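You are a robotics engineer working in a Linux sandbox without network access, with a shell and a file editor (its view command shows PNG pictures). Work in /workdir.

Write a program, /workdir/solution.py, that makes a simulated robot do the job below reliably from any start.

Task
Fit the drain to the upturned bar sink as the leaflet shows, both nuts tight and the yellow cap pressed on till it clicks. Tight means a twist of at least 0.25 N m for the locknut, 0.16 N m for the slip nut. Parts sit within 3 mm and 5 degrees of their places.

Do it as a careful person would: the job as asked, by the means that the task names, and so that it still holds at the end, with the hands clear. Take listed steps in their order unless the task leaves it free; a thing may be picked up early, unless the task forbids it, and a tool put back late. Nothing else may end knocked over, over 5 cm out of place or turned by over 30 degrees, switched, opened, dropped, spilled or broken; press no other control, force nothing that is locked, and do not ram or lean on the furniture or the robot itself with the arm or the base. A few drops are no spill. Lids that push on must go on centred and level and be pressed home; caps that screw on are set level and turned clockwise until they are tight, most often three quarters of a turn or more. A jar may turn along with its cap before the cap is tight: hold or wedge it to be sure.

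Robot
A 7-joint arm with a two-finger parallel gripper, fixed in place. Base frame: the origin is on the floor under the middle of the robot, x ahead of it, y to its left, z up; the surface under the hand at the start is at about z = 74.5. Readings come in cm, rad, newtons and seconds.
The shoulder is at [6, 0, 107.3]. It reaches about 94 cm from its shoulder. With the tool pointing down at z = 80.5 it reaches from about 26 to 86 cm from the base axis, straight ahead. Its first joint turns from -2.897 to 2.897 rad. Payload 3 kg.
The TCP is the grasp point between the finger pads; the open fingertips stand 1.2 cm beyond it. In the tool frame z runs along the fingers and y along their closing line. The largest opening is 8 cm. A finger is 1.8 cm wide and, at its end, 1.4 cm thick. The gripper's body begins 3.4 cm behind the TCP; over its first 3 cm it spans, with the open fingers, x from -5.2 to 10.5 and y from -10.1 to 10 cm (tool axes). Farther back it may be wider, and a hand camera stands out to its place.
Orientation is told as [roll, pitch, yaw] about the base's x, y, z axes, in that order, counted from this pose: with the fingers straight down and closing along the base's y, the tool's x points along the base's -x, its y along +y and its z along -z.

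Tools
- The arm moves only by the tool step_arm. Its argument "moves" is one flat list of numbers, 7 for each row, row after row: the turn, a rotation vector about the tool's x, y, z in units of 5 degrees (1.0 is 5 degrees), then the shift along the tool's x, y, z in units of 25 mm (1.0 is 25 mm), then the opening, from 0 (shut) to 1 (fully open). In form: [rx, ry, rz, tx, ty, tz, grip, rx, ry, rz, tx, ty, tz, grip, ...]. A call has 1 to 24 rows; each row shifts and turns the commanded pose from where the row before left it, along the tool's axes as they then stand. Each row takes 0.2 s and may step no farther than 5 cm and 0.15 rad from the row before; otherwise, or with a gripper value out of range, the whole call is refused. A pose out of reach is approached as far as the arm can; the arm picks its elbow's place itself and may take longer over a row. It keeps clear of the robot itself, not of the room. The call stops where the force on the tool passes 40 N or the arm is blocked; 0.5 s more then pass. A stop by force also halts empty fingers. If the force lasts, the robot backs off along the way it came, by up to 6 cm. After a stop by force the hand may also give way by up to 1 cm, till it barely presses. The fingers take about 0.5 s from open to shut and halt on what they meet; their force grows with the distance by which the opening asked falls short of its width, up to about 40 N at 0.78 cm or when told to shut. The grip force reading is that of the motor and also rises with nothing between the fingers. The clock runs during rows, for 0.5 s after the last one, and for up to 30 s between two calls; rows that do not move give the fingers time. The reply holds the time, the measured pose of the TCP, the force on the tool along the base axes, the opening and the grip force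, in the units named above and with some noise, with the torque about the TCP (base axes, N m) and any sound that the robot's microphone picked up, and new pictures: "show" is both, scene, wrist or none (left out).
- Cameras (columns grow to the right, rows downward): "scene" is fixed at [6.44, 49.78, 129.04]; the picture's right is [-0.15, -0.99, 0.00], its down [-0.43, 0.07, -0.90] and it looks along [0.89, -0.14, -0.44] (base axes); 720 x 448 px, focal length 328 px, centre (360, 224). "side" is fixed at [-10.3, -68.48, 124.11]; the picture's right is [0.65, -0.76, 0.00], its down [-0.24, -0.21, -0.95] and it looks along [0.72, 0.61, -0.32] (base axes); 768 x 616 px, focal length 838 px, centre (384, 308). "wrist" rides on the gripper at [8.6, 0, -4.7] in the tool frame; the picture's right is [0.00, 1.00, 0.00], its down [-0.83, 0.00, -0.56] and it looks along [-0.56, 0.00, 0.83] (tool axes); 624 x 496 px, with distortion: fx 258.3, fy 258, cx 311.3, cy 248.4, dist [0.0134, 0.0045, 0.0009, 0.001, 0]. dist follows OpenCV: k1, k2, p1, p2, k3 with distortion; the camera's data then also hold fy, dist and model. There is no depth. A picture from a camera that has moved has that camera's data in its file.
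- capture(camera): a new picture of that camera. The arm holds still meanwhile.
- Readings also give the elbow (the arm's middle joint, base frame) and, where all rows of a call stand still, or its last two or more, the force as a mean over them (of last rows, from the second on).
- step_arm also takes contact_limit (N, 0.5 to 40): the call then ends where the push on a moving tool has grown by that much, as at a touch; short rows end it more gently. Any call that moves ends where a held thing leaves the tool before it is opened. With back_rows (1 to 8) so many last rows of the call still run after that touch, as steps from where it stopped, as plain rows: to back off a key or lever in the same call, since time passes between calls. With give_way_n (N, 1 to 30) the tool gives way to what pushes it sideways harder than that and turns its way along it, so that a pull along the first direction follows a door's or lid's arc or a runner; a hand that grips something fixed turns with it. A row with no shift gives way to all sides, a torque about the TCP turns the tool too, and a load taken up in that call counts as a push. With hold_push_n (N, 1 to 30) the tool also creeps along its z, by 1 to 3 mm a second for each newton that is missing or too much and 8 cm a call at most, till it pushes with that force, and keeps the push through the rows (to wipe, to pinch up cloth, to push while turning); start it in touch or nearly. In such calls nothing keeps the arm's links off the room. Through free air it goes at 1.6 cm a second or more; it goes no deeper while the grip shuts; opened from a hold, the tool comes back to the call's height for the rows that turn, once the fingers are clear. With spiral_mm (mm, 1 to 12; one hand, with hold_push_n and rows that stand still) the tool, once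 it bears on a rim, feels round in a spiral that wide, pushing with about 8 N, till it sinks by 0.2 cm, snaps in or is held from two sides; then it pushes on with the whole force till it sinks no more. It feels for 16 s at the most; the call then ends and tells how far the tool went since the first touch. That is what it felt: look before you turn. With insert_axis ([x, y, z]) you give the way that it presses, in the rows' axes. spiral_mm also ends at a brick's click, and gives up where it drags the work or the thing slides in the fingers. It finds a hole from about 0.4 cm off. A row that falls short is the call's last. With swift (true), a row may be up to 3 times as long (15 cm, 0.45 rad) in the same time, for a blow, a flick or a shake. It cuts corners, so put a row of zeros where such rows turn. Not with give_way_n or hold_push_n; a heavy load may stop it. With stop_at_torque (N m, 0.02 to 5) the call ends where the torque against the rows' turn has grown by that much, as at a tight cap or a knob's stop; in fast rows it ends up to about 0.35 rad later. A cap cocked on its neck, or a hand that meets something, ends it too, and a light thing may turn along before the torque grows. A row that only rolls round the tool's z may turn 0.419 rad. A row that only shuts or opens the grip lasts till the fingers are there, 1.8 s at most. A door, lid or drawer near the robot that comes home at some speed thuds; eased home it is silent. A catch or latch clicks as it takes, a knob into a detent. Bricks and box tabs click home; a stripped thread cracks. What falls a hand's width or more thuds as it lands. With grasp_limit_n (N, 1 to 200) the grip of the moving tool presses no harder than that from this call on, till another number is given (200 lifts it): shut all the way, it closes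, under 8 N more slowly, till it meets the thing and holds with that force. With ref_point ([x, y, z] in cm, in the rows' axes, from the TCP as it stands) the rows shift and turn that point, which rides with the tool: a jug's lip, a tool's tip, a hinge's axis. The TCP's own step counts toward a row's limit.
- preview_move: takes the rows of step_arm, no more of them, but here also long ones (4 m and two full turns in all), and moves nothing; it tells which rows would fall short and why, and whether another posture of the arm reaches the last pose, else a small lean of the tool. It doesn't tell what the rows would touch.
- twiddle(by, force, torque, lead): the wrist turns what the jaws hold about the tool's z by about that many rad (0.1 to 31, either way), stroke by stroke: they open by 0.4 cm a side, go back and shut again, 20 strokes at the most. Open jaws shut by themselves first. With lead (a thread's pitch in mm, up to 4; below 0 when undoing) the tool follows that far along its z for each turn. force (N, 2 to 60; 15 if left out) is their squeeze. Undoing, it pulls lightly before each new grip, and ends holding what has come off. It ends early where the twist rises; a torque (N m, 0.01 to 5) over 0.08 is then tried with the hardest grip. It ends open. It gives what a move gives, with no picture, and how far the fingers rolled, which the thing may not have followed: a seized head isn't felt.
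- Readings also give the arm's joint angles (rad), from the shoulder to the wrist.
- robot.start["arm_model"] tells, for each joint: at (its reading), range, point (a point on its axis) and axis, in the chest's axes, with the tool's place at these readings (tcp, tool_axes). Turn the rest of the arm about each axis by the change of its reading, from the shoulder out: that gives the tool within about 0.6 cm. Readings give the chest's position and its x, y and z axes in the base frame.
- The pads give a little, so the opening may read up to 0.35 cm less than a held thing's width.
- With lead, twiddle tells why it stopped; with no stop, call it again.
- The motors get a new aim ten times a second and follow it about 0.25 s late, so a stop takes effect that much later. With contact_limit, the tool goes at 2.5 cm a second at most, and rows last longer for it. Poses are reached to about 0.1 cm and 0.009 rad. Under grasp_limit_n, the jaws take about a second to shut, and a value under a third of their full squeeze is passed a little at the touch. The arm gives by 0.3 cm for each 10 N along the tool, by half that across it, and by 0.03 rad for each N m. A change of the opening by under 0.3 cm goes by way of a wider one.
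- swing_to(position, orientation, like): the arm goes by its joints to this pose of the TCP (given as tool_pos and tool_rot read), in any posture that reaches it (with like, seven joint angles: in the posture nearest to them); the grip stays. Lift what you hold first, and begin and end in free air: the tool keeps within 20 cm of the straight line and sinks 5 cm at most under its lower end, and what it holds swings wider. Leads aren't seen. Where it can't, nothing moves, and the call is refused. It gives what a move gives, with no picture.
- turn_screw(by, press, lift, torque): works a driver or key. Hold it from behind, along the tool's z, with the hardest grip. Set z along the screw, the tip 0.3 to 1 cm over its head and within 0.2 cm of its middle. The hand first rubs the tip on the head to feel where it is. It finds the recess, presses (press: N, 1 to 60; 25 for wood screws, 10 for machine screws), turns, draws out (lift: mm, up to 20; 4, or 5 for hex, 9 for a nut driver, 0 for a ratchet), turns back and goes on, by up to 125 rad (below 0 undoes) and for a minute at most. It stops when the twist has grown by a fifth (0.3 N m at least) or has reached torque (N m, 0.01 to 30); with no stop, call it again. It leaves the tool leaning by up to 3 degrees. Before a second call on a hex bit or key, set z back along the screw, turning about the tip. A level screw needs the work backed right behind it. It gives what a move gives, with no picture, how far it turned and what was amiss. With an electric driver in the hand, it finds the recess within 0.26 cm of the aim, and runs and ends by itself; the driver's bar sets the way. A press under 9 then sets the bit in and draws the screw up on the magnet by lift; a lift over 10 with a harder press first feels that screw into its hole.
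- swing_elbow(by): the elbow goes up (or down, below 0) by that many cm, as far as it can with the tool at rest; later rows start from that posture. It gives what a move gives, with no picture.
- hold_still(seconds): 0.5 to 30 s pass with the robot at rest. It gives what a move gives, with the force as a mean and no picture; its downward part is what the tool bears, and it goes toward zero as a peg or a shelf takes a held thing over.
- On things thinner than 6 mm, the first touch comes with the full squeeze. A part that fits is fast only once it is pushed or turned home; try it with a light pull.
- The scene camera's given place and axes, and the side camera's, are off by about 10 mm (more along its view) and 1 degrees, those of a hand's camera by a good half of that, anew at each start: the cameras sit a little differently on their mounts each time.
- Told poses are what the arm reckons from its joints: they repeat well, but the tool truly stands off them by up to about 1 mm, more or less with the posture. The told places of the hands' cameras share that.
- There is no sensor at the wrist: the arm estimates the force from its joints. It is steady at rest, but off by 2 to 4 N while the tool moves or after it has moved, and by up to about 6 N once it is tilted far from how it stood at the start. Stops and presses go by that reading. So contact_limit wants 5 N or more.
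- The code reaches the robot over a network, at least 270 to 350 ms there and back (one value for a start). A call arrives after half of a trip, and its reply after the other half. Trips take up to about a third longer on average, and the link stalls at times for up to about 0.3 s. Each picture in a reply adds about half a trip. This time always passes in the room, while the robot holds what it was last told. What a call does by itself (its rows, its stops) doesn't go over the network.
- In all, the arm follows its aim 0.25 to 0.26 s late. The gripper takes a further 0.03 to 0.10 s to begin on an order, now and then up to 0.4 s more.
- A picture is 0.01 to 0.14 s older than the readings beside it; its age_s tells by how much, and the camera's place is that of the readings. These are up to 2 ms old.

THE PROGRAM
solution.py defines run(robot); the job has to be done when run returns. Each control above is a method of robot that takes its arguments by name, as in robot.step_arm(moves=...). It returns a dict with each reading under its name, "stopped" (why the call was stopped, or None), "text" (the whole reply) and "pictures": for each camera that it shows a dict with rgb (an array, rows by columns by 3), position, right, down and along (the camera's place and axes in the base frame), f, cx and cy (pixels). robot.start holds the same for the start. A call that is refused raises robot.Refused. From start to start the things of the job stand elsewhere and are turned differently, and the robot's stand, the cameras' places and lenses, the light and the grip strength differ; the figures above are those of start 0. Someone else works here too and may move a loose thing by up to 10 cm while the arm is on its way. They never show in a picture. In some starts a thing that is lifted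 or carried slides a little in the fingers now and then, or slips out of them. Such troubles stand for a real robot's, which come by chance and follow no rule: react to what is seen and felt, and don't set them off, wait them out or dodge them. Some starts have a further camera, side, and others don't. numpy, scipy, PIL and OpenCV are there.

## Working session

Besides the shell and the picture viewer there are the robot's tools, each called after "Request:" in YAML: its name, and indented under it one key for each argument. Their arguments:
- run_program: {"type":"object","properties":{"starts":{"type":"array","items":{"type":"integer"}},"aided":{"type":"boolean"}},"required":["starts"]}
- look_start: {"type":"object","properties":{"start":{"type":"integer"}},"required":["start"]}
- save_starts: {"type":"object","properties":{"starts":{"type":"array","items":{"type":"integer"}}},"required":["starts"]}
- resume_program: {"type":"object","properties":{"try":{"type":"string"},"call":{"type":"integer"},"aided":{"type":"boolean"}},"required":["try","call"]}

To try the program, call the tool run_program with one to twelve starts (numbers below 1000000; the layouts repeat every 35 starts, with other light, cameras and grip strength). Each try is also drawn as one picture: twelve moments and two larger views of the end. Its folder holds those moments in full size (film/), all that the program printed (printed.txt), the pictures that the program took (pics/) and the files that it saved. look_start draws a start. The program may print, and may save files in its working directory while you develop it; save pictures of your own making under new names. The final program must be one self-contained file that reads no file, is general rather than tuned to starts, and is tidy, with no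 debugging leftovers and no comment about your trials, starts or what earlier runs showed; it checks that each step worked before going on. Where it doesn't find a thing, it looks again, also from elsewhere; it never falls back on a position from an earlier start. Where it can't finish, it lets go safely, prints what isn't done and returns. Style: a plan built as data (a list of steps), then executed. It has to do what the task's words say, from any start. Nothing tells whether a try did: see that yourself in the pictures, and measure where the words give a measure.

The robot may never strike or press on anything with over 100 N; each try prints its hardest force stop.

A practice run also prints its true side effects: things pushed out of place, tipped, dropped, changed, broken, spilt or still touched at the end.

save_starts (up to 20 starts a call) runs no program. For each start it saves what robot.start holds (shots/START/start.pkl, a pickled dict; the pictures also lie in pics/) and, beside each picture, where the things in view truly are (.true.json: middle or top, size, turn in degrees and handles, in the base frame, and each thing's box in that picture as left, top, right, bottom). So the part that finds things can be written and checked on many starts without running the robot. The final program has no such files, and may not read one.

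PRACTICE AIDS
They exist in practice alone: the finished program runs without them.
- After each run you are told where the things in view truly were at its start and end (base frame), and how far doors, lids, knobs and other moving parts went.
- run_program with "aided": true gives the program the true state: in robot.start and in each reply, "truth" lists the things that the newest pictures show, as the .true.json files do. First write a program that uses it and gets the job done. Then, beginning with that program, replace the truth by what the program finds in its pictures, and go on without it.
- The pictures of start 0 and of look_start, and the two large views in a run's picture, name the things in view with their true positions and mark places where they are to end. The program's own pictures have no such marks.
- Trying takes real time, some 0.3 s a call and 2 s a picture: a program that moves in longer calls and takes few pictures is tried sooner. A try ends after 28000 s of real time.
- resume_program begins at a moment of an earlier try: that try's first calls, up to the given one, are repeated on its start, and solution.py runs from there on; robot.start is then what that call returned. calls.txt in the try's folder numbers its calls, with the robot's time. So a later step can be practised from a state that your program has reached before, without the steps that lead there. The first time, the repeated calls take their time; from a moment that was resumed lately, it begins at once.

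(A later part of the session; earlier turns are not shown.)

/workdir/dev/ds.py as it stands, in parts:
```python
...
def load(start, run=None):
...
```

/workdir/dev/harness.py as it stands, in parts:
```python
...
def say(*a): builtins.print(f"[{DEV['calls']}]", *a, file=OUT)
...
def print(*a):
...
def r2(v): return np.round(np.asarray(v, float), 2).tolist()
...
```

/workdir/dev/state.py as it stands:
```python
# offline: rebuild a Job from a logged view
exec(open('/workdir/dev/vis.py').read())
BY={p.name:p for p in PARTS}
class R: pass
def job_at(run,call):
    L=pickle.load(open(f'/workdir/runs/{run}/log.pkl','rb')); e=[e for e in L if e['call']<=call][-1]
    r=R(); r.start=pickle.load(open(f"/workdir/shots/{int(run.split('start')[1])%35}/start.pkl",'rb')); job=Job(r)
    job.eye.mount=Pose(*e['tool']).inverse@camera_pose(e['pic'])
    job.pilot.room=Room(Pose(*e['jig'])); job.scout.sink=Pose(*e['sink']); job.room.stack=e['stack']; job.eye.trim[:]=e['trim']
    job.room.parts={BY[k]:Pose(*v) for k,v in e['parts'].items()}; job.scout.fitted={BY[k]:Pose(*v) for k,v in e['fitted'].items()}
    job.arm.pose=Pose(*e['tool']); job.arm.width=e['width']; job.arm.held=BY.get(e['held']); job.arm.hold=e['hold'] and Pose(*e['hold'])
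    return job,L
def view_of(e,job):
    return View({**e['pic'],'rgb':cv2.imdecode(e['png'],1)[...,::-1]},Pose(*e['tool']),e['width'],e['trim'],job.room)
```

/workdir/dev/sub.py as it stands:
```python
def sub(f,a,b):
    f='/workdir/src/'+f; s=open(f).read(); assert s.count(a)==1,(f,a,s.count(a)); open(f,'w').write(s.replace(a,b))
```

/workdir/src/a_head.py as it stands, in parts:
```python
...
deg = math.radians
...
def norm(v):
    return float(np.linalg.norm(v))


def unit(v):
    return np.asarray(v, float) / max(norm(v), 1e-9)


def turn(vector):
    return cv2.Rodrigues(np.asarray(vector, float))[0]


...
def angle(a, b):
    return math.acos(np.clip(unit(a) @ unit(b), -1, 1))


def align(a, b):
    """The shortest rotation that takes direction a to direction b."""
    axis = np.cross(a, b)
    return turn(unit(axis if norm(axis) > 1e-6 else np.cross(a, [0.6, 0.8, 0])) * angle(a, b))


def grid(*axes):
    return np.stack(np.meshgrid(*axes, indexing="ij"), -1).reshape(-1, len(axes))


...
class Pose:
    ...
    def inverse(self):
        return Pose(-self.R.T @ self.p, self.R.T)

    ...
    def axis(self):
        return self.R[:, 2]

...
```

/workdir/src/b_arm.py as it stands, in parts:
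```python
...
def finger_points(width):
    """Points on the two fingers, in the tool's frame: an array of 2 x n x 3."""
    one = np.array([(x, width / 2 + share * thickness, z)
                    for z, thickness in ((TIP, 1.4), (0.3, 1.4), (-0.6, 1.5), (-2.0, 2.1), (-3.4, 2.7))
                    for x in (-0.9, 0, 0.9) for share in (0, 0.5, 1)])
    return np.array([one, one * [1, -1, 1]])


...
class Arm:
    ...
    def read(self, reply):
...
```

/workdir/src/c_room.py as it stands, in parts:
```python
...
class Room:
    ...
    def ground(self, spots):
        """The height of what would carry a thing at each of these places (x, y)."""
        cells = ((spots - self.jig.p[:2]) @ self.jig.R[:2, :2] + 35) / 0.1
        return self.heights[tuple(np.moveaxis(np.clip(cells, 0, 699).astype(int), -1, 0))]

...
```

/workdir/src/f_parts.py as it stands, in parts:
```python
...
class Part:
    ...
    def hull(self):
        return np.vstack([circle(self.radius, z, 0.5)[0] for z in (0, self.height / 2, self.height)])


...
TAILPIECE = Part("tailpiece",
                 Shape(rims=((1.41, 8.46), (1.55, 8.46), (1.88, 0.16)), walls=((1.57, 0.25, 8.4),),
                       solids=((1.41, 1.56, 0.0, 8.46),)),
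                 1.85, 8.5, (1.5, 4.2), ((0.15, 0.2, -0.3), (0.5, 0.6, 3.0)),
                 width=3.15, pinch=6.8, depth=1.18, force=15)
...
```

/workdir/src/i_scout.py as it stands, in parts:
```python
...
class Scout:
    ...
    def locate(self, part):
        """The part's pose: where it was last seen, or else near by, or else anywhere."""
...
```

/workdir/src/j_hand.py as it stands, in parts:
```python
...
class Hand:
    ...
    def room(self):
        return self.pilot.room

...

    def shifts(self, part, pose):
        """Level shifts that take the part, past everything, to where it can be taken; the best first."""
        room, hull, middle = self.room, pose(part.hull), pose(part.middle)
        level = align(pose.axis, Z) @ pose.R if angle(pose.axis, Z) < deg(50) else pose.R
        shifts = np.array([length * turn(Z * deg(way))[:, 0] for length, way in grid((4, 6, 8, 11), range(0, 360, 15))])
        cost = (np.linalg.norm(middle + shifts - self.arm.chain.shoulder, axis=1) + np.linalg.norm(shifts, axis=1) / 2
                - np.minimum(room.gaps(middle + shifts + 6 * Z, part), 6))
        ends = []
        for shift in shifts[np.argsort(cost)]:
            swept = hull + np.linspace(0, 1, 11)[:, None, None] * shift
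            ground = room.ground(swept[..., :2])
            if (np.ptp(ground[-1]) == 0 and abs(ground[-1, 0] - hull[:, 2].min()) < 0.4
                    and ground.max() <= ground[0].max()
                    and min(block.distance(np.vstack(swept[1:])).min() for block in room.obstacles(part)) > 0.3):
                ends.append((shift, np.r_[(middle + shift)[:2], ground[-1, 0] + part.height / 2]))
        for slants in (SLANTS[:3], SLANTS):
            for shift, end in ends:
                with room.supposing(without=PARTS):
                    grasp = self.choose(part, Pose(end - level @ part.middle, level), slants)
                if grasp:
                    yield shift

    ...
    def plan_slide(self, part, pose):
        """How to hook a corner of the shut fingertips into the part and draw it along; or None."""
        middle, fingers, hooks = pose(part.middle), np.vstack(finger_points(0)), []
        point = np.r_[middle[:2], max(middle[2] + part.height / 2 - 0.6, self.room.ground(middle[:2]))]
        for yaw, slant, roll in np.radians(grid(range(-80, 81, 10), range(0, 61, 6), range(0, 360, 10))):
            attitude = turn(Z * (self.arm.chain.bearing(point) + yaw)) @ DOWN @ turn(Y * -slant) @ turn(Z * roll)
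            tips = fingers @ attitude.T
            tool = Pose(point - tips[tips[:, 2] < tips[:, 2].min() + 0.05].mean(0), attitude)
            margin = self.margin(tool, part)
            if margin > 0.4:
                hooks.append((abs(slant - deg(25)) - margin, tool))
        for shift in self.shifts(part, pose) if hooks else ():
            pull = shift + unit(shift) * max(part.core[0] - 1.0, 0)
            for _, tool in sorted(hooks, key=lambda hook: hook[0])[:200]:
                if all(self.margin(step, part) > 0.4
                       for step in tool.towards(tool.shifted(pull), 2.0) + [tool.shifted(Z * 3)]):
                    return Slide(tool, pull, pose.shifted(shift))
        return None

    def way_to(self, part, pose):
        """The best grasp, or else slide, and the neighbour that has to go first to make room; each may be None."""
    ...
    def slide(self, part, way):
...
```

```bash
cd /workdir/dev; python3 - <<'E'
from sub import sub
sub('j_hand.py','''        level = align(pose.axis, Z) @ pose.R if angle(pose.axis, Z) < deg(50) else pose.R
        shifts = np.array([length * turn(Z * deg(way))[:, 0] for length, way in grid((4, 6, 8, 11), range(0, 360, 15))])
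''','''        level = align(pose.axis, Z) @ pose.R if angle(pose.axis, Z) < deg(50) else pose.R
        half_height = ((part.hull - part.middle) @ level[2]).max()
        shifts = np.array([length * way for length in (4, 6, 8, 11) for way in ways])
''')
sub('j_hand.py','''    def shifts(self, part, pose):
        """Level shifts that take the part, past everything, to where it can be taken; the best first."""
''','''    def shifts(self, part, pose, ways):
        """Shifts in these directions that take the part, past everything, to where it can be taken; best first."""
''')
sub('j_hand.py','ground[-1, 0] + part.height / 2]))','ground[-1, 0] + half_height]))')
sub('j_hand.py','''        """How to hook a corner of the shut fingertips into the part and draw it along; or None."""
        middle, fingers, hooks = pose(part.middle), np.vstack(finger_points(0)), []
        point = np.r_[middle[:2], max(middle[2] + part.height / 2 - 0.6, self.room.ground(middle[:2]))]
''','''        """How to hook a corner of the shut fingertips into the part, or behind it, and draw it along; or None."""
        middle, fingers, hooks = pose(part.middle), np.vstack(finger_points(0)), []
        if abs(pose.axis[2]) < 0.5:      # on its side, it can only be rolled
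            across = unit(np.cross(Z, pose.axis))
            ways = [across * np.sign(across @ (self.arm.chain.shoulder - middle))]
            point = middle - ways[0] * (part.radius + 0.3)
        else:
            ways = [turn(Z * deg(way))[:, 0] for way in range(0, 360, 15)]
            point = np.r_[middle[:2], max(middle[2] + part.height / 2 - 0.6, self.room.ground(middle[:2]))]
''')
sub('j_hand.py','for shift in self.shifts(part, pose) if hooks else ():','for shift in self.shifts(part, pose, ways) if hooks else ():')
E
cd ..; cat > /tmp/r.py <<'E'
exec(open('/workdir/dev/state.py').read())
job,L=job_at('051_start743',343)
h=job.hand; ch=job.arm.chain
for b in (22,10):
  b=deg(b)
  for r in (78,81,84,86,88):
    out=[]
    for a in (90,60,30,0):
        p=ch.shoulder+r*np.array([math.cos(b),math.sin(b),0]); p[2]=76.2
        R=turn(Z*(b+deg(a)))@turn(Y*deg(90))
        pose=Pose(p-R@TAILPIECE.middle,R); job.room.parts[TAILPIECE]=pose
        t=time.time() if 0 else 0
        w,n=h.way_to(TAILPIECE,pose)
        out.append('none' if not w else 'slide %.0f'%norm(w.pull) if isinstance(w,Slide) else 'grasp %.0f'%w.slant)
    print(round(math.degrees(b)),r,job.room.jig.inverse(p).round(),out,flush=True)
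E
timeout 560 python3 /tmp/r.py
```

```text
22 78 [ -1. -33.  76.] ['grasp 72', 'grasp 108', 'grasp 132', 'grasp 96']
22 81 [  2. -34.  76.] ['none', 'grasp 108', 'grasp 132', 'grasp 108']
22 84 [  5. -35.  76.] ['none', 'none', 'grasp 132', 'grasp 120']
22 86 [  6. -36.  76.] ['none', 'none', 'grasp 240', 'grasp 132']
22 88 [  8. -37.  76.] ['none', 'none', 'none', 'none']
10 78 [ -9. -47.  76.] ['grasp -48', 'grasp -72', 'grasp 96', 'grasp 96']
10 81 [ -6. -49.  76.] ['grasp 84', 'grasp 108', 'grasp 96', 'grasp 108']
10 84 [ -4. -50.  76.] ['grasp 84', 'grasp 108', 'grasp 132', 'grasp 120']
10 86 [ -2. -51.  76.] ['slide 12', 'grasp 132', 'grasp 132', 'grasp 132']
10 88 [ -1. -53.  76.] ['none', 'none', 'slide 4', 'none']
```

```bash
cd /workdir; grep -n "Done: find the parts" runs/051_start766/out.txt runs/051_start736/out.txt; cat > dev/x_roll.py <<'E'
RESUME = ('051_start736', 28)
def EXPERIMENT(job):
    for k in range(2):
        pose = job.scout.locate(TAILPIECE)
        way = job.hand.plan_slide(TAILPIECE, pose)
        say('way', way and (r2(way.tool.p), r2(way.pull)), r2(pose(TAILPIECE.middle)), r2(pose.axis))
        if way: job.hand.slide(TAILPIECE, way)
    job.scout.locate(TAILPIECE)
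E
dev/build dev/x_roll.py; python3 - <<'E'
import pickle
print(list(pickle.load(open('/workdir/runs/051_start736/states.pkl','rb')))[:4])
E
```

```text
runs/051_start766/out.txt:11:[30] ## Done: find the parts
runs/051_start736/out.txt:11:[28] ## Done: find the parts
2024 solution.py
[16, 28, 53, 101]
```

Request:
resume_program:
  try: "051_start736"
  call: 28
  aided: true

```text
start 736: the program ran to its end; ended at 115 s after 12 calls; force stops 0; side effects: none; picture: runs/052_start736/film.png
truly, at the start (base frame, cm): rubber gasket middle [33.6, 57.6, 76.6], turned -45.0 degrees; friction ring middle [40.3, 64.3, 76.6], turned -45.0 degrees; flanged washer middle [63.6, 19.6, 76.3], turned -101.0 degrees; tailpiece middle [81.2, 25.0, 76.2], turned -139.0 degrees; locknut middle [24.9, 72.4, 75.0], turned -176.0 degrees; slip nut middle [45.1, 32.0, 75.4], turned -36.0 degrees; test cap middle [72.9, 47.2, 76.5], turned -88.0 degrees; bar sink middle [52.3, 49.5, 82.9], turned -45.0 degrees; sink jig board middle [52.3, 49.5, 75.7], turned -45.0 degrees
truly, at the end (base frame, cm): rubber gasket middle [33.6, 57.6, 76.6], turned -45.0 degrees; friction ring middle [40.3, 64.3, 76.6], turned -45.0 degrees; flanged washer middle [63.6, 19.6, 76.3], turned -101.0 degrees; tailpiece middle [81.2, 25.0, 76.2], turned -139.0 degrees; locknut middle [24.9, 72.4, 75.0], turned -176.0 degrees; slip nut middle [45.1, 32.0, 75.4], turned -36.0 degrees; test cap middle [72.9, 47.2, 76.5], turned -88.0 degrees; bar sink middle [52.3, 49.5, 82.9], turned -45.0 degrees; sink jig board middle [52.3, 49.5, 75.7], turned -45.0 degrees; white drawer cup middle [58.8, 22.8, 58.1], turned -45.0 degrees; maple drawer middle [50.6, 47.7, 58.7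], turned -45.0 degrees; drawer jig board middle [50.6, 47.7, 54.8], turned -45.0 degrees; short toe board middle [76.4, 21.9, 44.7], turned 45.0 degrees
ABORT
```

```bash
cd /workdir; cut -c1-200 runs/052_start736/out.txt; cat > /tmp/r.py <<'E'
exec(open('/workdir/dev/state.py').read())
for run,call in (('051_start736',56),('051_start766',32)):
    job,L=job_at(run,call)
    h=job.hand; ch=job.arm.chain; pose=job.room.parts[TAILPIECE]
    m=pose(TAILPIECE.middle); print(job.room.jig.inverse(m).round(1), (pose.axis@job.room.jig.R).round(2), (unit((ch.shoulder-m)*[1,1,0])@job.room.jig.R).round(2))
    across=unit(np.cross(Z,pose.axis))
    for s in (1,-1): print(s,np.sign(across@(ch.shoulder-m))*s,[x.round(1) for x in h.shifts(TAILPIECE,pose,[s*across])])
E
python3 /tmp/r.py
```

```text
[32] inspect tailpiece q 0.54 [81.31, 24.9, 75.89] tilt 89.9 ERR [0.11, -0.1, -0.31] truetilt 92
[32] way None [81.31, 24.9, 75.89] [0.67, -0.74, 0.0]
[36] inspect tailpiece q 0.73 [81.27, 24.98, 76.07] tilt 92.9 ERR [0.07, -0.02, -0.13] truetilt 92
[36] way None [81.27, 24.98, 76.07] [0.67, -0.74, -0.05]
[40] inspect tailpiece q 0.64 [81.22, 24.93, 76.11] tilt 92.0 ERR [0.02, -0.07, -0.09] truetilt 92
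[40] ABORT
[40] END sim 114 s, cpu 36 s, pics 6
[  3.1 -37.7  75.9] [0.1  0.99 0.04] [-0.89  0.45 -0.  ]
1 1.0 []
-1 -1.0 []
[-21.  -17.   76.2] [ 1.   -0.01  0.04] [-0.97  0.25 -0.  ]
1 1.0 [array([ 0.,  4., -0.]), array([ 0.1,  6. , -0. ]), array([ 0.1,  8. , -0. ]), array([ 0.1, 11. , -0. ])]
-1 -1.0 [array([-0., -4.,  0.]), array([-0.1, -6. ,  0. ]), array([-0.1, -8. ,  0. ]), array([ -0.1, -11. ,   0. ])]
```

```bash
cd /workdir/dev; python3 - <<'E'
from sub import sub
sub('j_hand.py','abs(ground[-1, 0] - hull[:, 2].min()) < 0.4','-0.4 < ground[-1, 0] - hull[:, 2].min() < 0.75')
E
cd ..; python3 /tmp/r.py; dev/build dev/x_roll.py
```

```text
[  3.1 -37.7  75.9] [0.1  0.99 0.04] [-0.89  0.45 -0.  ]
1 1.0 [array([-8.5, -6.9,  0. ]), array([-6.2, -5. ,  0. ]), array([-4.7, -3.8,  0. ]), array([-3.1, -2.5,  0. ])]
-1 -1.0 [array([ 3.1,  2.5, -0. ]), array([ 4.7,  3.8, -0. ]), array([ 6.2,  5. , -0. ])]
[-21.  -17.   76.2] [ 1.   -0.01  0.04] [-0.97  0.25 -0.  ]
1 1.0 [array([ 0.,  4., -0.]), array([ 0.1,  6. , -0. ]), array([ 0.1,  8. , -0. ]), array([ 0.1, 11. , -0. ])]
-1 -1.0 [array([-0., -4.,  0.]), array([-0.1, -6. ,  0. ]), array([-0.1, -8. ,  0. ]), array([ -0.1, -11. ,   0. ])]
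2024 solution.py
```

Request:
resume_program:
  try: "051_start736"
  call: 28
  aided: true

```text
start 736: the program ran to its end; ended at 200 s after 52 calls; force stops 0; side effects: none; picture: runs/053_start736/film.png
truly, at the start (base frame, cm): rubber gasket middle [33.6, 57.6, 76.6], turned -45.0 degrees; friction ring middle [40.3, 64.3, 76.6], turned -45.0 degrees; flanged washer middle [63.6, 19.6, 76.3], turned -101.0 degrees; tailpiece middle [81.2, 25.0, 76.2], turned -139.0 degrees; locknut middle [24.9, 72.4, 75.0], turned -176.0 degrees; slip nut middle [45.1, 32.0, 75.4], turned -36.0 degrees; test cap middle [72.9, 47.2, 76.5], turned -88.0 degrees; bar sink middle [52.3, 49.5, 82.9], turned -45.0 degrees; sink jig board middle [52.3, 49.5, 75.7], turned -45.0 degrees
truly, at the end (base frame, cm): rubber gasket middle [33.6, 57.6, 76.6], turned -45.0 degrees; friction ring middle [40.3, 64.3, 76.6], turned -45.0 degrees; flanged washer middle [63.6, 19.6, 76.3], turned -101.0 degrees; tailpiece middle [77.7, 21.7, 76.2], turned 45.0 degrees; locknut middle [24.9, 72.4, 75.0], turned -176.0 degrees; slip nut middle [45.1, 32.0, 75.4], turned -36.0 degrees; test cap middle [72.9, 47.2, 76.5], turned -88.0 degrees; white drawer cup middle [58.8, 22.8, 58.1], turned -45.0 degrees; bar sink middle [52.3, 49.5, 82.9], turned -45.0 degrees; sink jig board middle [52.3, 49.5, 75.7], turned -45.0 degrees; short toe board middle [76.4, 21.9, 44.7], turned 45.0 degrees
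ABORT
```

```bash
cd /workdir; cut -c1-200 runs/053_start736/out.txt
```

```text
[32] inspect tailpiece q 0.56 [81.27, 24.91, 75.83] tilt 86.9 ERR [0.07, -0.09, -0.37] truetilt 92
[32] way ([82.82, 25.19, 77.51], [-8.55, -7.69, 0.0]) [81.27, 24.91, 75.83] [0.67, -0.74, 0.05]
[32] slide tailpiece [82.82, 25.19, 77.51] [0.26, -0.32, -0.91] pull [-8.55, -7.69, 0.0]
[34]   . step_ [80.65, 23.19, 80.46] F [-1.0, 1.6, -0.5] Tz 0.0 w 0.07
[40]   . step_ [83.02, 25.51, 79.09] F [0.2, 2.7, 4.2] Tz -0.16 w 0.08 TOUCH
[44]   . step_ [74.53, 17.76, 82.83] F [1.0, 1.8, -1.0] Tz -0.13 w 8.0
[46] inspect tailpiece q 0.40 NONE [73.54, 18.22, 76.17] tilt 57.4 ERR [-5.36, -4.58, -0.03] truetilt 92
[50] cands tailpiece | 0.57/60 [78.53, 22.49, 76.31] tilt 86.1 ERR [-0.37, -0.31, 0.11] truetilt 92 | 0.43/11 [63.44, 22.52, 76.77] tilt 108.6 ERR [-15.46, -0.28, 0.57] truetilt 92
[54] inspect tailpiece q 0.56 [78.94, 22.76, 76.19] tilt 93.9 ERR [0.04, -0.04, -0.01] truetilt 92
[54] way ([80.87, 23.08, 77.82], [-8.31, -7.95, 0.0]) [78.94, 22.76, 76.19] [0.69, -0.72, -0.07]
[54] slide tailpiece [80.87, 23.08, 77.82] [0.15, -0.27, -0.95] pull [-8.31, -7.95, 0.0]
[56]   . step_ [78.78, 21.18, 80.77] F [1.6, 2.3, -0.1] Tz -0.02 w 0.01
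[62]   . step_ [80.89, 23.1, 78.86] F [1.0, 1.0, 0.9] Tz -0.08 w 0.01 TOUCH
[64]   . step_ [78.13, 20.38, 79.38] F [-0.6, 1.0, 3.8] Tz 0.14 w 0.0 TOUCH
[66]   . step_ [78.09, 20.38, 83.28] F [-0.2, 2.4, -0.1] Tz -0.02 w 8.0
[72] inspect tailpiece q 0.38 NONE [71.01, 16.07, 76.16] tilt 51.9 ERR [-6.69, -5.63, -0.04] truetilt 92
[76] cands tailpiece | 0.62/62 [77.57, 21.62, 76.49] tilt 94.6 ERR [-0.13, -0.08, 0.29] truetilt 92 | 0.58/59 [52.94, 24.17, 77.61] tilt 94.4 ERR [-24.76, 2.47, 1.41] truetilt 92
[80] inspect tailpiece q 0.63 [77.72, 21.63, 76.16] tilt 93.2 ERR [0.02, -0.07, -0.04] truetilt 92
[80] ABORT
[80] END sim 200 s, cpu 54 s, pics 14
```

```bash
cd /workdir/dev; python3 - <<'E'
from sub import sub
sub('j_hand.py','''        if abs(pose.axis[2]) < 0.5:      # on its side, it can only be rolled
''','''        rolling = abs(pose.axis[2]) < 0.5
        if rolling:
''')
sub('j_hand.py','point = middle - ways[0] * (part.radius + 0.3)','point = middle - ways[0] * part.radius - Z * 0.4')
sub('j_hand.py','''            tool = Pose(point - tips[tips[:, 2] < tips[:, 2].min() + 0.05].mean(0), attitude)
''','''            hook = tips[tips[:, 2] < tips[:, 2].min() + 0.05].mean(0)
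            if rolling:                  # what counts is the fingers' flank
                hook += ways[0] * ((tips[tips[:, 2] < hook[2] + 1.0] - hook) @ ways[0]).max()
            tool = Pose(point - hook, attitude)
''')
E
cd ..; dev/build dev/x_roll.py
```

```text
2028 solution.py
```

Request:
resume_program:
  try: "051_start736"
  call: 28
  aided: true

```text
start 736: the program ran to its end; ended at 161 s after 29 calls; force stops 0; side effects: none; picture: runs/054_start736/film.png
truly, at the start (base frame, cm): rubber gasket middle [33.6, 57.6, 76.6], turned -45.0 degrees; friction ring middle [40.3, 64.3, 76.6], turned -45.0 degrees; flanged washer middle [63.6, 19.6, 76.3], turned -101.0 degrees; tailpiece middle [81.2, 25.0, 76.2], turned -139.0 degrees; locknut middle [24.9, 72.4, 75.0], turned -176.0 degrees; slip nut middle [45.1, 32.0, 75.4], turned -36.0 degrees; test cap middle [72.9, 47.2, 76.5], turned -88.0 degrees; bar sink middle [52.3, 49.5, 82.9], turned -45.0 degrees; sink jig board middle [52.3, 49.5, 75.7], turned -45.0 degrees
truly, at the end (base frame, cm): rubber gasket middle [33.6, 57.6, 76.6], turned -45.0 degrees; friction ring middle [40.3, 64.3, 76.6], turned -45.0 degrees; flanged washer middle [63.6, 19.6, 76.3], turned -101.0 degrees; tailpiece middle [74.5, 22.4, 76.2], turned 157.0 degrees; locknut middle [24.9, 72.4, 75.0], turned -176.0 degrees; slip nut middle [45.1, 32.0, 75.4], turned -36.0 degrees; test cap middle [72.9, 47.2, 76.5], turned -88.0 degrees; white drawer cup middle [58.8, 22.8, 58.1], turned -45.0 degrees; short toe board middle [76.4, 21.9, 44.7], turned 45.0 degrees; screw foot middle [62.6, 19.1, 42.6], turned -45.0 degrees
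ABORT
```

```bash
cd /workdir; cut -c1-200 runs/054_start736/out.txt
```

```text
[32] inspect tailpiece q 0.57 [81.27, 24.9, 75.83] tilt 86.7 ERR [0.07, -0.1, -0.37] truetilt 92
[32] way None [81.27, 24.9, 75.83] [0.67, -0.74, 0.06]
[36] inspect tailpiece q 0.73 [81.25, 24.97, 76.11] tilt 92.9 ERR [0.05, -0.03, -0.09] truetilt 92
[36] way ([84.5, 26.25, 77.32], [-8.51, -7.73, 0.0]) [81.25, 24.97, 76.11] [0.67, -0.74, -0.05]
[36] slide tailpiece [84.5, 26.25, 77.32] [0.26, -0.16, -0.95] pull [-8.51, -7.73, 0.0]
[38]   . step_ [82.38, 24.3, 80.31] F [1.3, 0.9, 0.5] Tz 0.04 w 0.07
[47]   . step_ [76.11, 18.48, 81.26] F [0.3, 1.7, -0.1] Tz -0.18 w 8.0
[49] inspect tailpiece q 0.20 NONE [73.34, 16.4, 75.74] tilt 101.9 ERR [-1.16, -6.0, -0.46] truetilt 92
[53] cands tailpiece | 0.61/73 [74.21, 22.48, 76.38] tilt 91.5 ERR [-0.29, 0.08, 0.18] truetilt 92
[57] inspect tailpiece q 0.71 [74.51, 22.35, 76.08] tilt 92.6 ERR [0.01, -0.05, -0.12] truetilt 92
[57] ABORT
[57] END sim 160 s, cpu 49 s, pics 9
```

```bash
cd /workdir; ls; ls src dev; cat dev/build
```

```text
dev
pics
runs
shots
solution.py
src
start0
dev:
alltruth.py
base.py
brief
build
ds.py
e1.py
e2.py
e3.py
e4.py
e5.py
e6.py
e7.py
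e8.py
e9.py
err.py
ev1.py
ev_cal.py
evhold.py
harness.py
lay.py
mk
mock.py
mont.py
nut.py
o
sec
state.py
sub.py
survey.py
truths.pkl
tw.py
vis.py
x1.py
x2.py
x3.py
x4.py
x726.py
x_roll.py

src:
a_head.py
b_arm.py
c_room.py
d_view.py
e_shape.py
f_parts.py
g_find.py
h_pilot.py
i_scout.py
j_hand.py
k_job.py
#!/bin/bash
# dev/build [final|extra files]: concatenate src into solution.py, with the harness unless "final"
cd /workdir; if [ "$1" = final ]; then cat src/*.py > solution.py; else cat src/*.py dev/harness.py "$@" > solution.py; fi; python3 -m py_compile solution.py && wc -l solution.py; rm -rf __pycache__
```

```bash
cd /workdir; cat dev/mk; (time dev/mk 8 18 30 1) 2>&1 | tail -40
```

```text
#!/bin/bash
# dev/mk args...: run the mock on two cores
cd /workdir; export OMP_NUM_THREADS=1 OPENBLAS_NUM_THREADS=1
printf '%s\n' "$@" | timeout 570 xargs -P2 -n3 python3 dev/mock.py > /tmp/mock.txt; sort -n /tmp/mock.txt | cut -c1-${W:-330}
1  cap/36 laid [ -2. -20.] t0 gasks gask fric lock wash tail/-60 laid [-18. -28.] t12 tail slip cap | 648s pics 69 noik 0 cpu 15
8  slide [  9. -18.] tail/36 laid [-10. -26.] t0 slip/48 laid [-18. -18.] t12 cap/-12 laid [ -4. -18.] t0 . | 775s pics 77 noik 0 cpu 45
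18  slip/12 laid [-18. -16.] t0 cap/12 laid [  6. -20.] t0 gasks gask fric lock/12 laid [-4. 26.] t0 lock wash tail slip cap | 682s pics 73 noik 0 cpu 18
30  slip/12 laid [ -8. -18.] t0 gasks gask fric lock wash/24 laid [-18. -28.] t0 wash tail/72 laid [-18. -24.] t0 tail slip cap | 696s pics 73 noik 0 cpu 16

real	1m20.812s
user	1m35.736s
sys	0m0.618s
```

```bash
cd /workdir; cat /tmp/mock.txt; cat dev/mock.py
```

```text
1  cap/36 laid [ -2. -20.] t0 gasks gask fric lock wash tail/-60 laid [-18. -28.] t12 tail slip cap | 648s pics 69 noik 0 cpu 15
8  slide [  9. -18.] tail/36 laid [-10. -26.] t0 slip/48 laid [-18. -18.] t12 cap/-12 laid [ -4. -18.] t0 . | 775s pics 77 noik 0 cpu 45
18  slip/12 laid [-18. -16.] t0 cap/12 laid [  6. -20.] t0 gasks gask fric lock/12 laid [-4. 26.] t0 lock wash tail slip cap | 682s pics 73 noik 0 cpu 18
30  slip/12 laid [ -8. -18.] t0 gasks gask fric lock wash/24 laid [-18. -28.] t0 wash tail/72 laid [-18. -24.] t0 tail slip cap | 696s pics 73 noik 0 cpu 16
# kinematic mock of the robot: tests the planning only.  usage: mock.py layout[:seed] ...
exec(open('/workdir/dev/state.py').read())
import builtins, traceback, os
TR=pickle.load(open('/workdir/dev/truths.pkl','rb'))
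M={}
def print(*a,**k):
    if not str(a[0]).startswith('Done'): M['log'].append('['+' '.join(map(str,a))[:75]+']') if str(a[0])[:3] not in ('Not','Giv') else M['log'].append('FAIL')
TRIES=2
class FakeView:
    def __init__(s,tool,eye): s.tool=tool; s.eye=tool@eye.mount; s.screen=None
    def blank(s,p): pass
Eye.shoot=lambda s:(M.update(pics=M['pics']+1),FakeView(s.arm.pose,s))[1]
def fit(views,part,guess,*a):
    if M['job'].arm.held is part or part not in M['true']: return Fit(guess,.9,100)
    t=M['true'][part]; return Fit(guess,.9 if norm(t(part.middle)-guess(part.middle))<1.5 else .1,100)
def fit_widely(views,part,guesses):
    t=M['true'][part]; return Fit(t if min(norm(t(part.middle)-g(part.middle)) for g in guesses)<1.5 else guesses[0],.9,100)
grounded=lambda v,r,p,f:f
def candidates(views,room,part,spots):
    t=M['true'][part]; return [Fit(t,.9,100)] if np.linalg.norm(spots-t(part.middle)[:2],axis=1).min()<1 else []
def find_sink(s): s.settle_on(M['sink']); s.room.leaflet=M['leaflet']
Scout.find_sink=find_sink; Scout.sink_in=lambda s,v:s.sink
def rest(room,part,xy,att):
    spots=np.array([xy,[xy[0]+60,xy[1]]]); p,R=resting_poses(room,part,spots,att); return Pose(p[0],R[0])
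_let=Hand.let_go
def let_go(h,**k):
    part=h.arm.held; p=h.arm.pose@h.arm.hold
    if h.room.on_axis(p.p): p=Pose(p.at_height(SEATS[part].rest).p,align(p.axis,Z)@p.R)
    elif part is GASKET:
        c=h.room.jig([*PEGS[0],0]); d=(p.p-c)*[1,1,0]
        p=Pose(p.at_height(76.25).p,turn(np.cross(Z,unit(d))*deg(11))@align(p.axis,Z)@p.R) if norm(d)<5 else rest(h.room,part,p.p[:2],np.eye(3))
    else:
        tilt=math.degrees(angle(p.axis,Z)); M['log'].append('laid %s t%.0f'%(h.room.jig.inverse(p.p)[:2].round(),tilt))
        lim=math.degrees(math.atan2(part.radius,part.height/2))
        up=Z if tilt<lim else -Z if tilt>180-lim else unit(p.axis*[1,1,0])
        p=rest(h.room,part,p(part.middle)[:2],align(p.axis,up)@p.R)
    M['true'][part]=p; _let(h,**k)
    if part is GASKET and os.environ.get('V'): M['log'].append('g%s t%.0f'%(h.room.jig.inverse(p.p).round(1),math.degrees(angle(p.axis,Z))))
Hand.let_go=let_go
_take=Hand.take
def take(h,part,g):
    M['taking']=part; M['log'].append(part.name.split()[0 if part in(SLIP_NUT,FRICTION_RING) else -1][:4]+(f'/{g.slant:.0f}' if g.slant else '')+('s' if g.shallow else '')+('n' if g.opening-part.width<.75 else '')); _take(h,part,g)
Hand.take=take
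_slide=Hand.slide
def slide(h,part,way):
    _slide(h,part,way); p=way.end; M['log'].append('slide %s'%(h.room.jig.inverse(p.p)[:2].round())); M['true'][part]=rest(h.room,part,p(part.middle)[:2],align(p.axis,Z)@p.R if p.axis[2]>.5 else p.R)
Hand.slide=slide
class Robot:
    class Refused(Exception): pass
    def __init__(s,start): s.start=start; s.r=dict(start); s.pose=None; s.t=0
    def reply(s,**k):
        s.t+=.85; return {**s.r,'tool_pos':s.pose.p,'tool_rot':Rotation.from_matrix(s.pose.R@DOWN).as_euler('xyz'),'width':s.w,'stopped':None,'text':'','ft_force':[0,0,0],'wrist_torque':[0,0,0],**k}
    def step_arm(s,moves,**k):
        job=M['job']; s.pose=s.pose or job.arm.pose; rows=np.array(moves).reshape(-1,7); s.t+=.2*len(rows)
        for n,r in enumerate(rows):
            s.pose=s.pose@Pose(r[3:6]*2.5,turn(r[:3]*deg(5)))
            if np.abs(r[:6]).max()>.5 and n%2==0:
                q=job.arm.chain.solve(s.pose,0)
                if q is None: M['noik']+=1
        s.w=max(rows[-1,6]*8,0 if not M.get('taking') else M['taking'].width if rows[-1,6]<.06 else 0)
        if SLIP_NUT in job.scout.fitted and M['taking'] is SLIP_NUT and s.w<5: M['true'][SLIP_NUT]=M['true'][SLIP_NUT].at_height(SLIP_NUT_HOME); return s.reply(wrist_torque=[0,0,.4])
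        return s.reply(text='heard: snap' if M.get('taking') is CAP and CAP in job.scout.fitted else '')
    def twiddle(s,**k): M['true'][LOCKNUT]=M['true'][LOCKNUT].at_height(LOCKNUT_HOME); return s.reply(text='rose to the torque')
_init=Job.__init__
def init(j,r): _init(j,r); M['job']=j
Job.__init__=init
def setup(i,seed):
    T=TR[i]; g=T['rubber gasket']; Rj=turn(Z*deg(g['yaw']+90)); jig=Pose((np.array(g['centre'])-Rj@[-7.5,19,0])*[1,1,0],Rj); room=Room(jig); true={}
    t=T.get('drain leaflet'); room.leaflet=(Pose(np.array(t['centre']),turn(Z*deg(t['yaw']+90)))@Pose(np.array([-26.85,-31,0]))).at_height(0) if t else jig
    rnd=np.random.default_rng(seed*100+i)
    for part in PARTS:
        t=T[NAMES[part]]; att=turn(Z*deg(t['yaw']))
        if t['tilt']>60: att=turn(Z*rnd.uniform(0,6.28))@turn(X*math.pi/2)
        true[part]=rest(room,part,t['centre'][:2],att) if not part.thin else Pose(np.array(t['centre'])-part.middle)
        if 3<t['tilt']<60:
            opts=[turn(Rj@[math.cos(w),math.sin(w),0]*deg(t['tilt']))@att for w in np.radians(np.arange(0,360,15))]
            att=min(opts,key=lambda a:lowered(room,part,np.array([t['centre'][:2]]),a)[0]); true[part]=Pose(np.array(t['centre'])-att@part.middle,att)
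    note=''
    if seed:
        part=PARTS[rnd.integers(7)]; fallen=seed>=10
        for _ in range(200):
            xy=true[part](part.middle)[:2]+turn(Z*rnd.uniform(0,6.28))[:2,0]*rnd.uniform(5,10)
            if fallen: xy=jig([rnd.uniform(-20,18),rnd.uniform(-34,34),0])[:2]
            opts=attitudes(part,True) if fallen else []
            att=(opts[0] if rnd.uniform()<.5 else opts[rnd.integers(len(opts))]) if opts else turn(Z*rnd.uniform(0,6.28))
            p=rest(room,part,xy,att); room.parts={k:v for k,v in true.items() if k is not part}
            if (fallen or p.p[2]<78) and min(b.distance(p(part.hull)).min() for b in room.obstacles())>.3 and norm(xy-[6,0])<82 and angle(p.axis,att[:,2])<deg(30): break
        true[part]=p; note=f'<{part.name} {jig.inverse(p(part.middle)).round()} t{math.degrees(angle(p.axis,Z)):.0f}>'
    M.clear(); M.update(log=[note],true=true,sink=jig.at_height(SINK),pics=0,noik=0,leaflet=room.leaflet)
if __name__=='__main__':
  for a in sys.argv[1:]:
    i,seed=map(int,(a+':0').split(':')[:2]); setup(i,seed); t0=time.process_time()
    r=Robot(pickle.load(open(f'/workdir/shots/{i}/start.pkl','rb')))
    try: run(r)
    except Exception: M['log'].append(traceback.format_exc())
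    log=[x for k,x in enumerate(M['log']) if k==0 or x!=M['log'][k-1]]
    builtins.print(a,' '.join(log).replace('gasks gask fric lock wash tail slip cap','.')[:700],f"| {r.t:.0f}s pics {M['pics']} noik {M['noik']} cpu {time.process_time()-t0:.0f}",flush=True)
```

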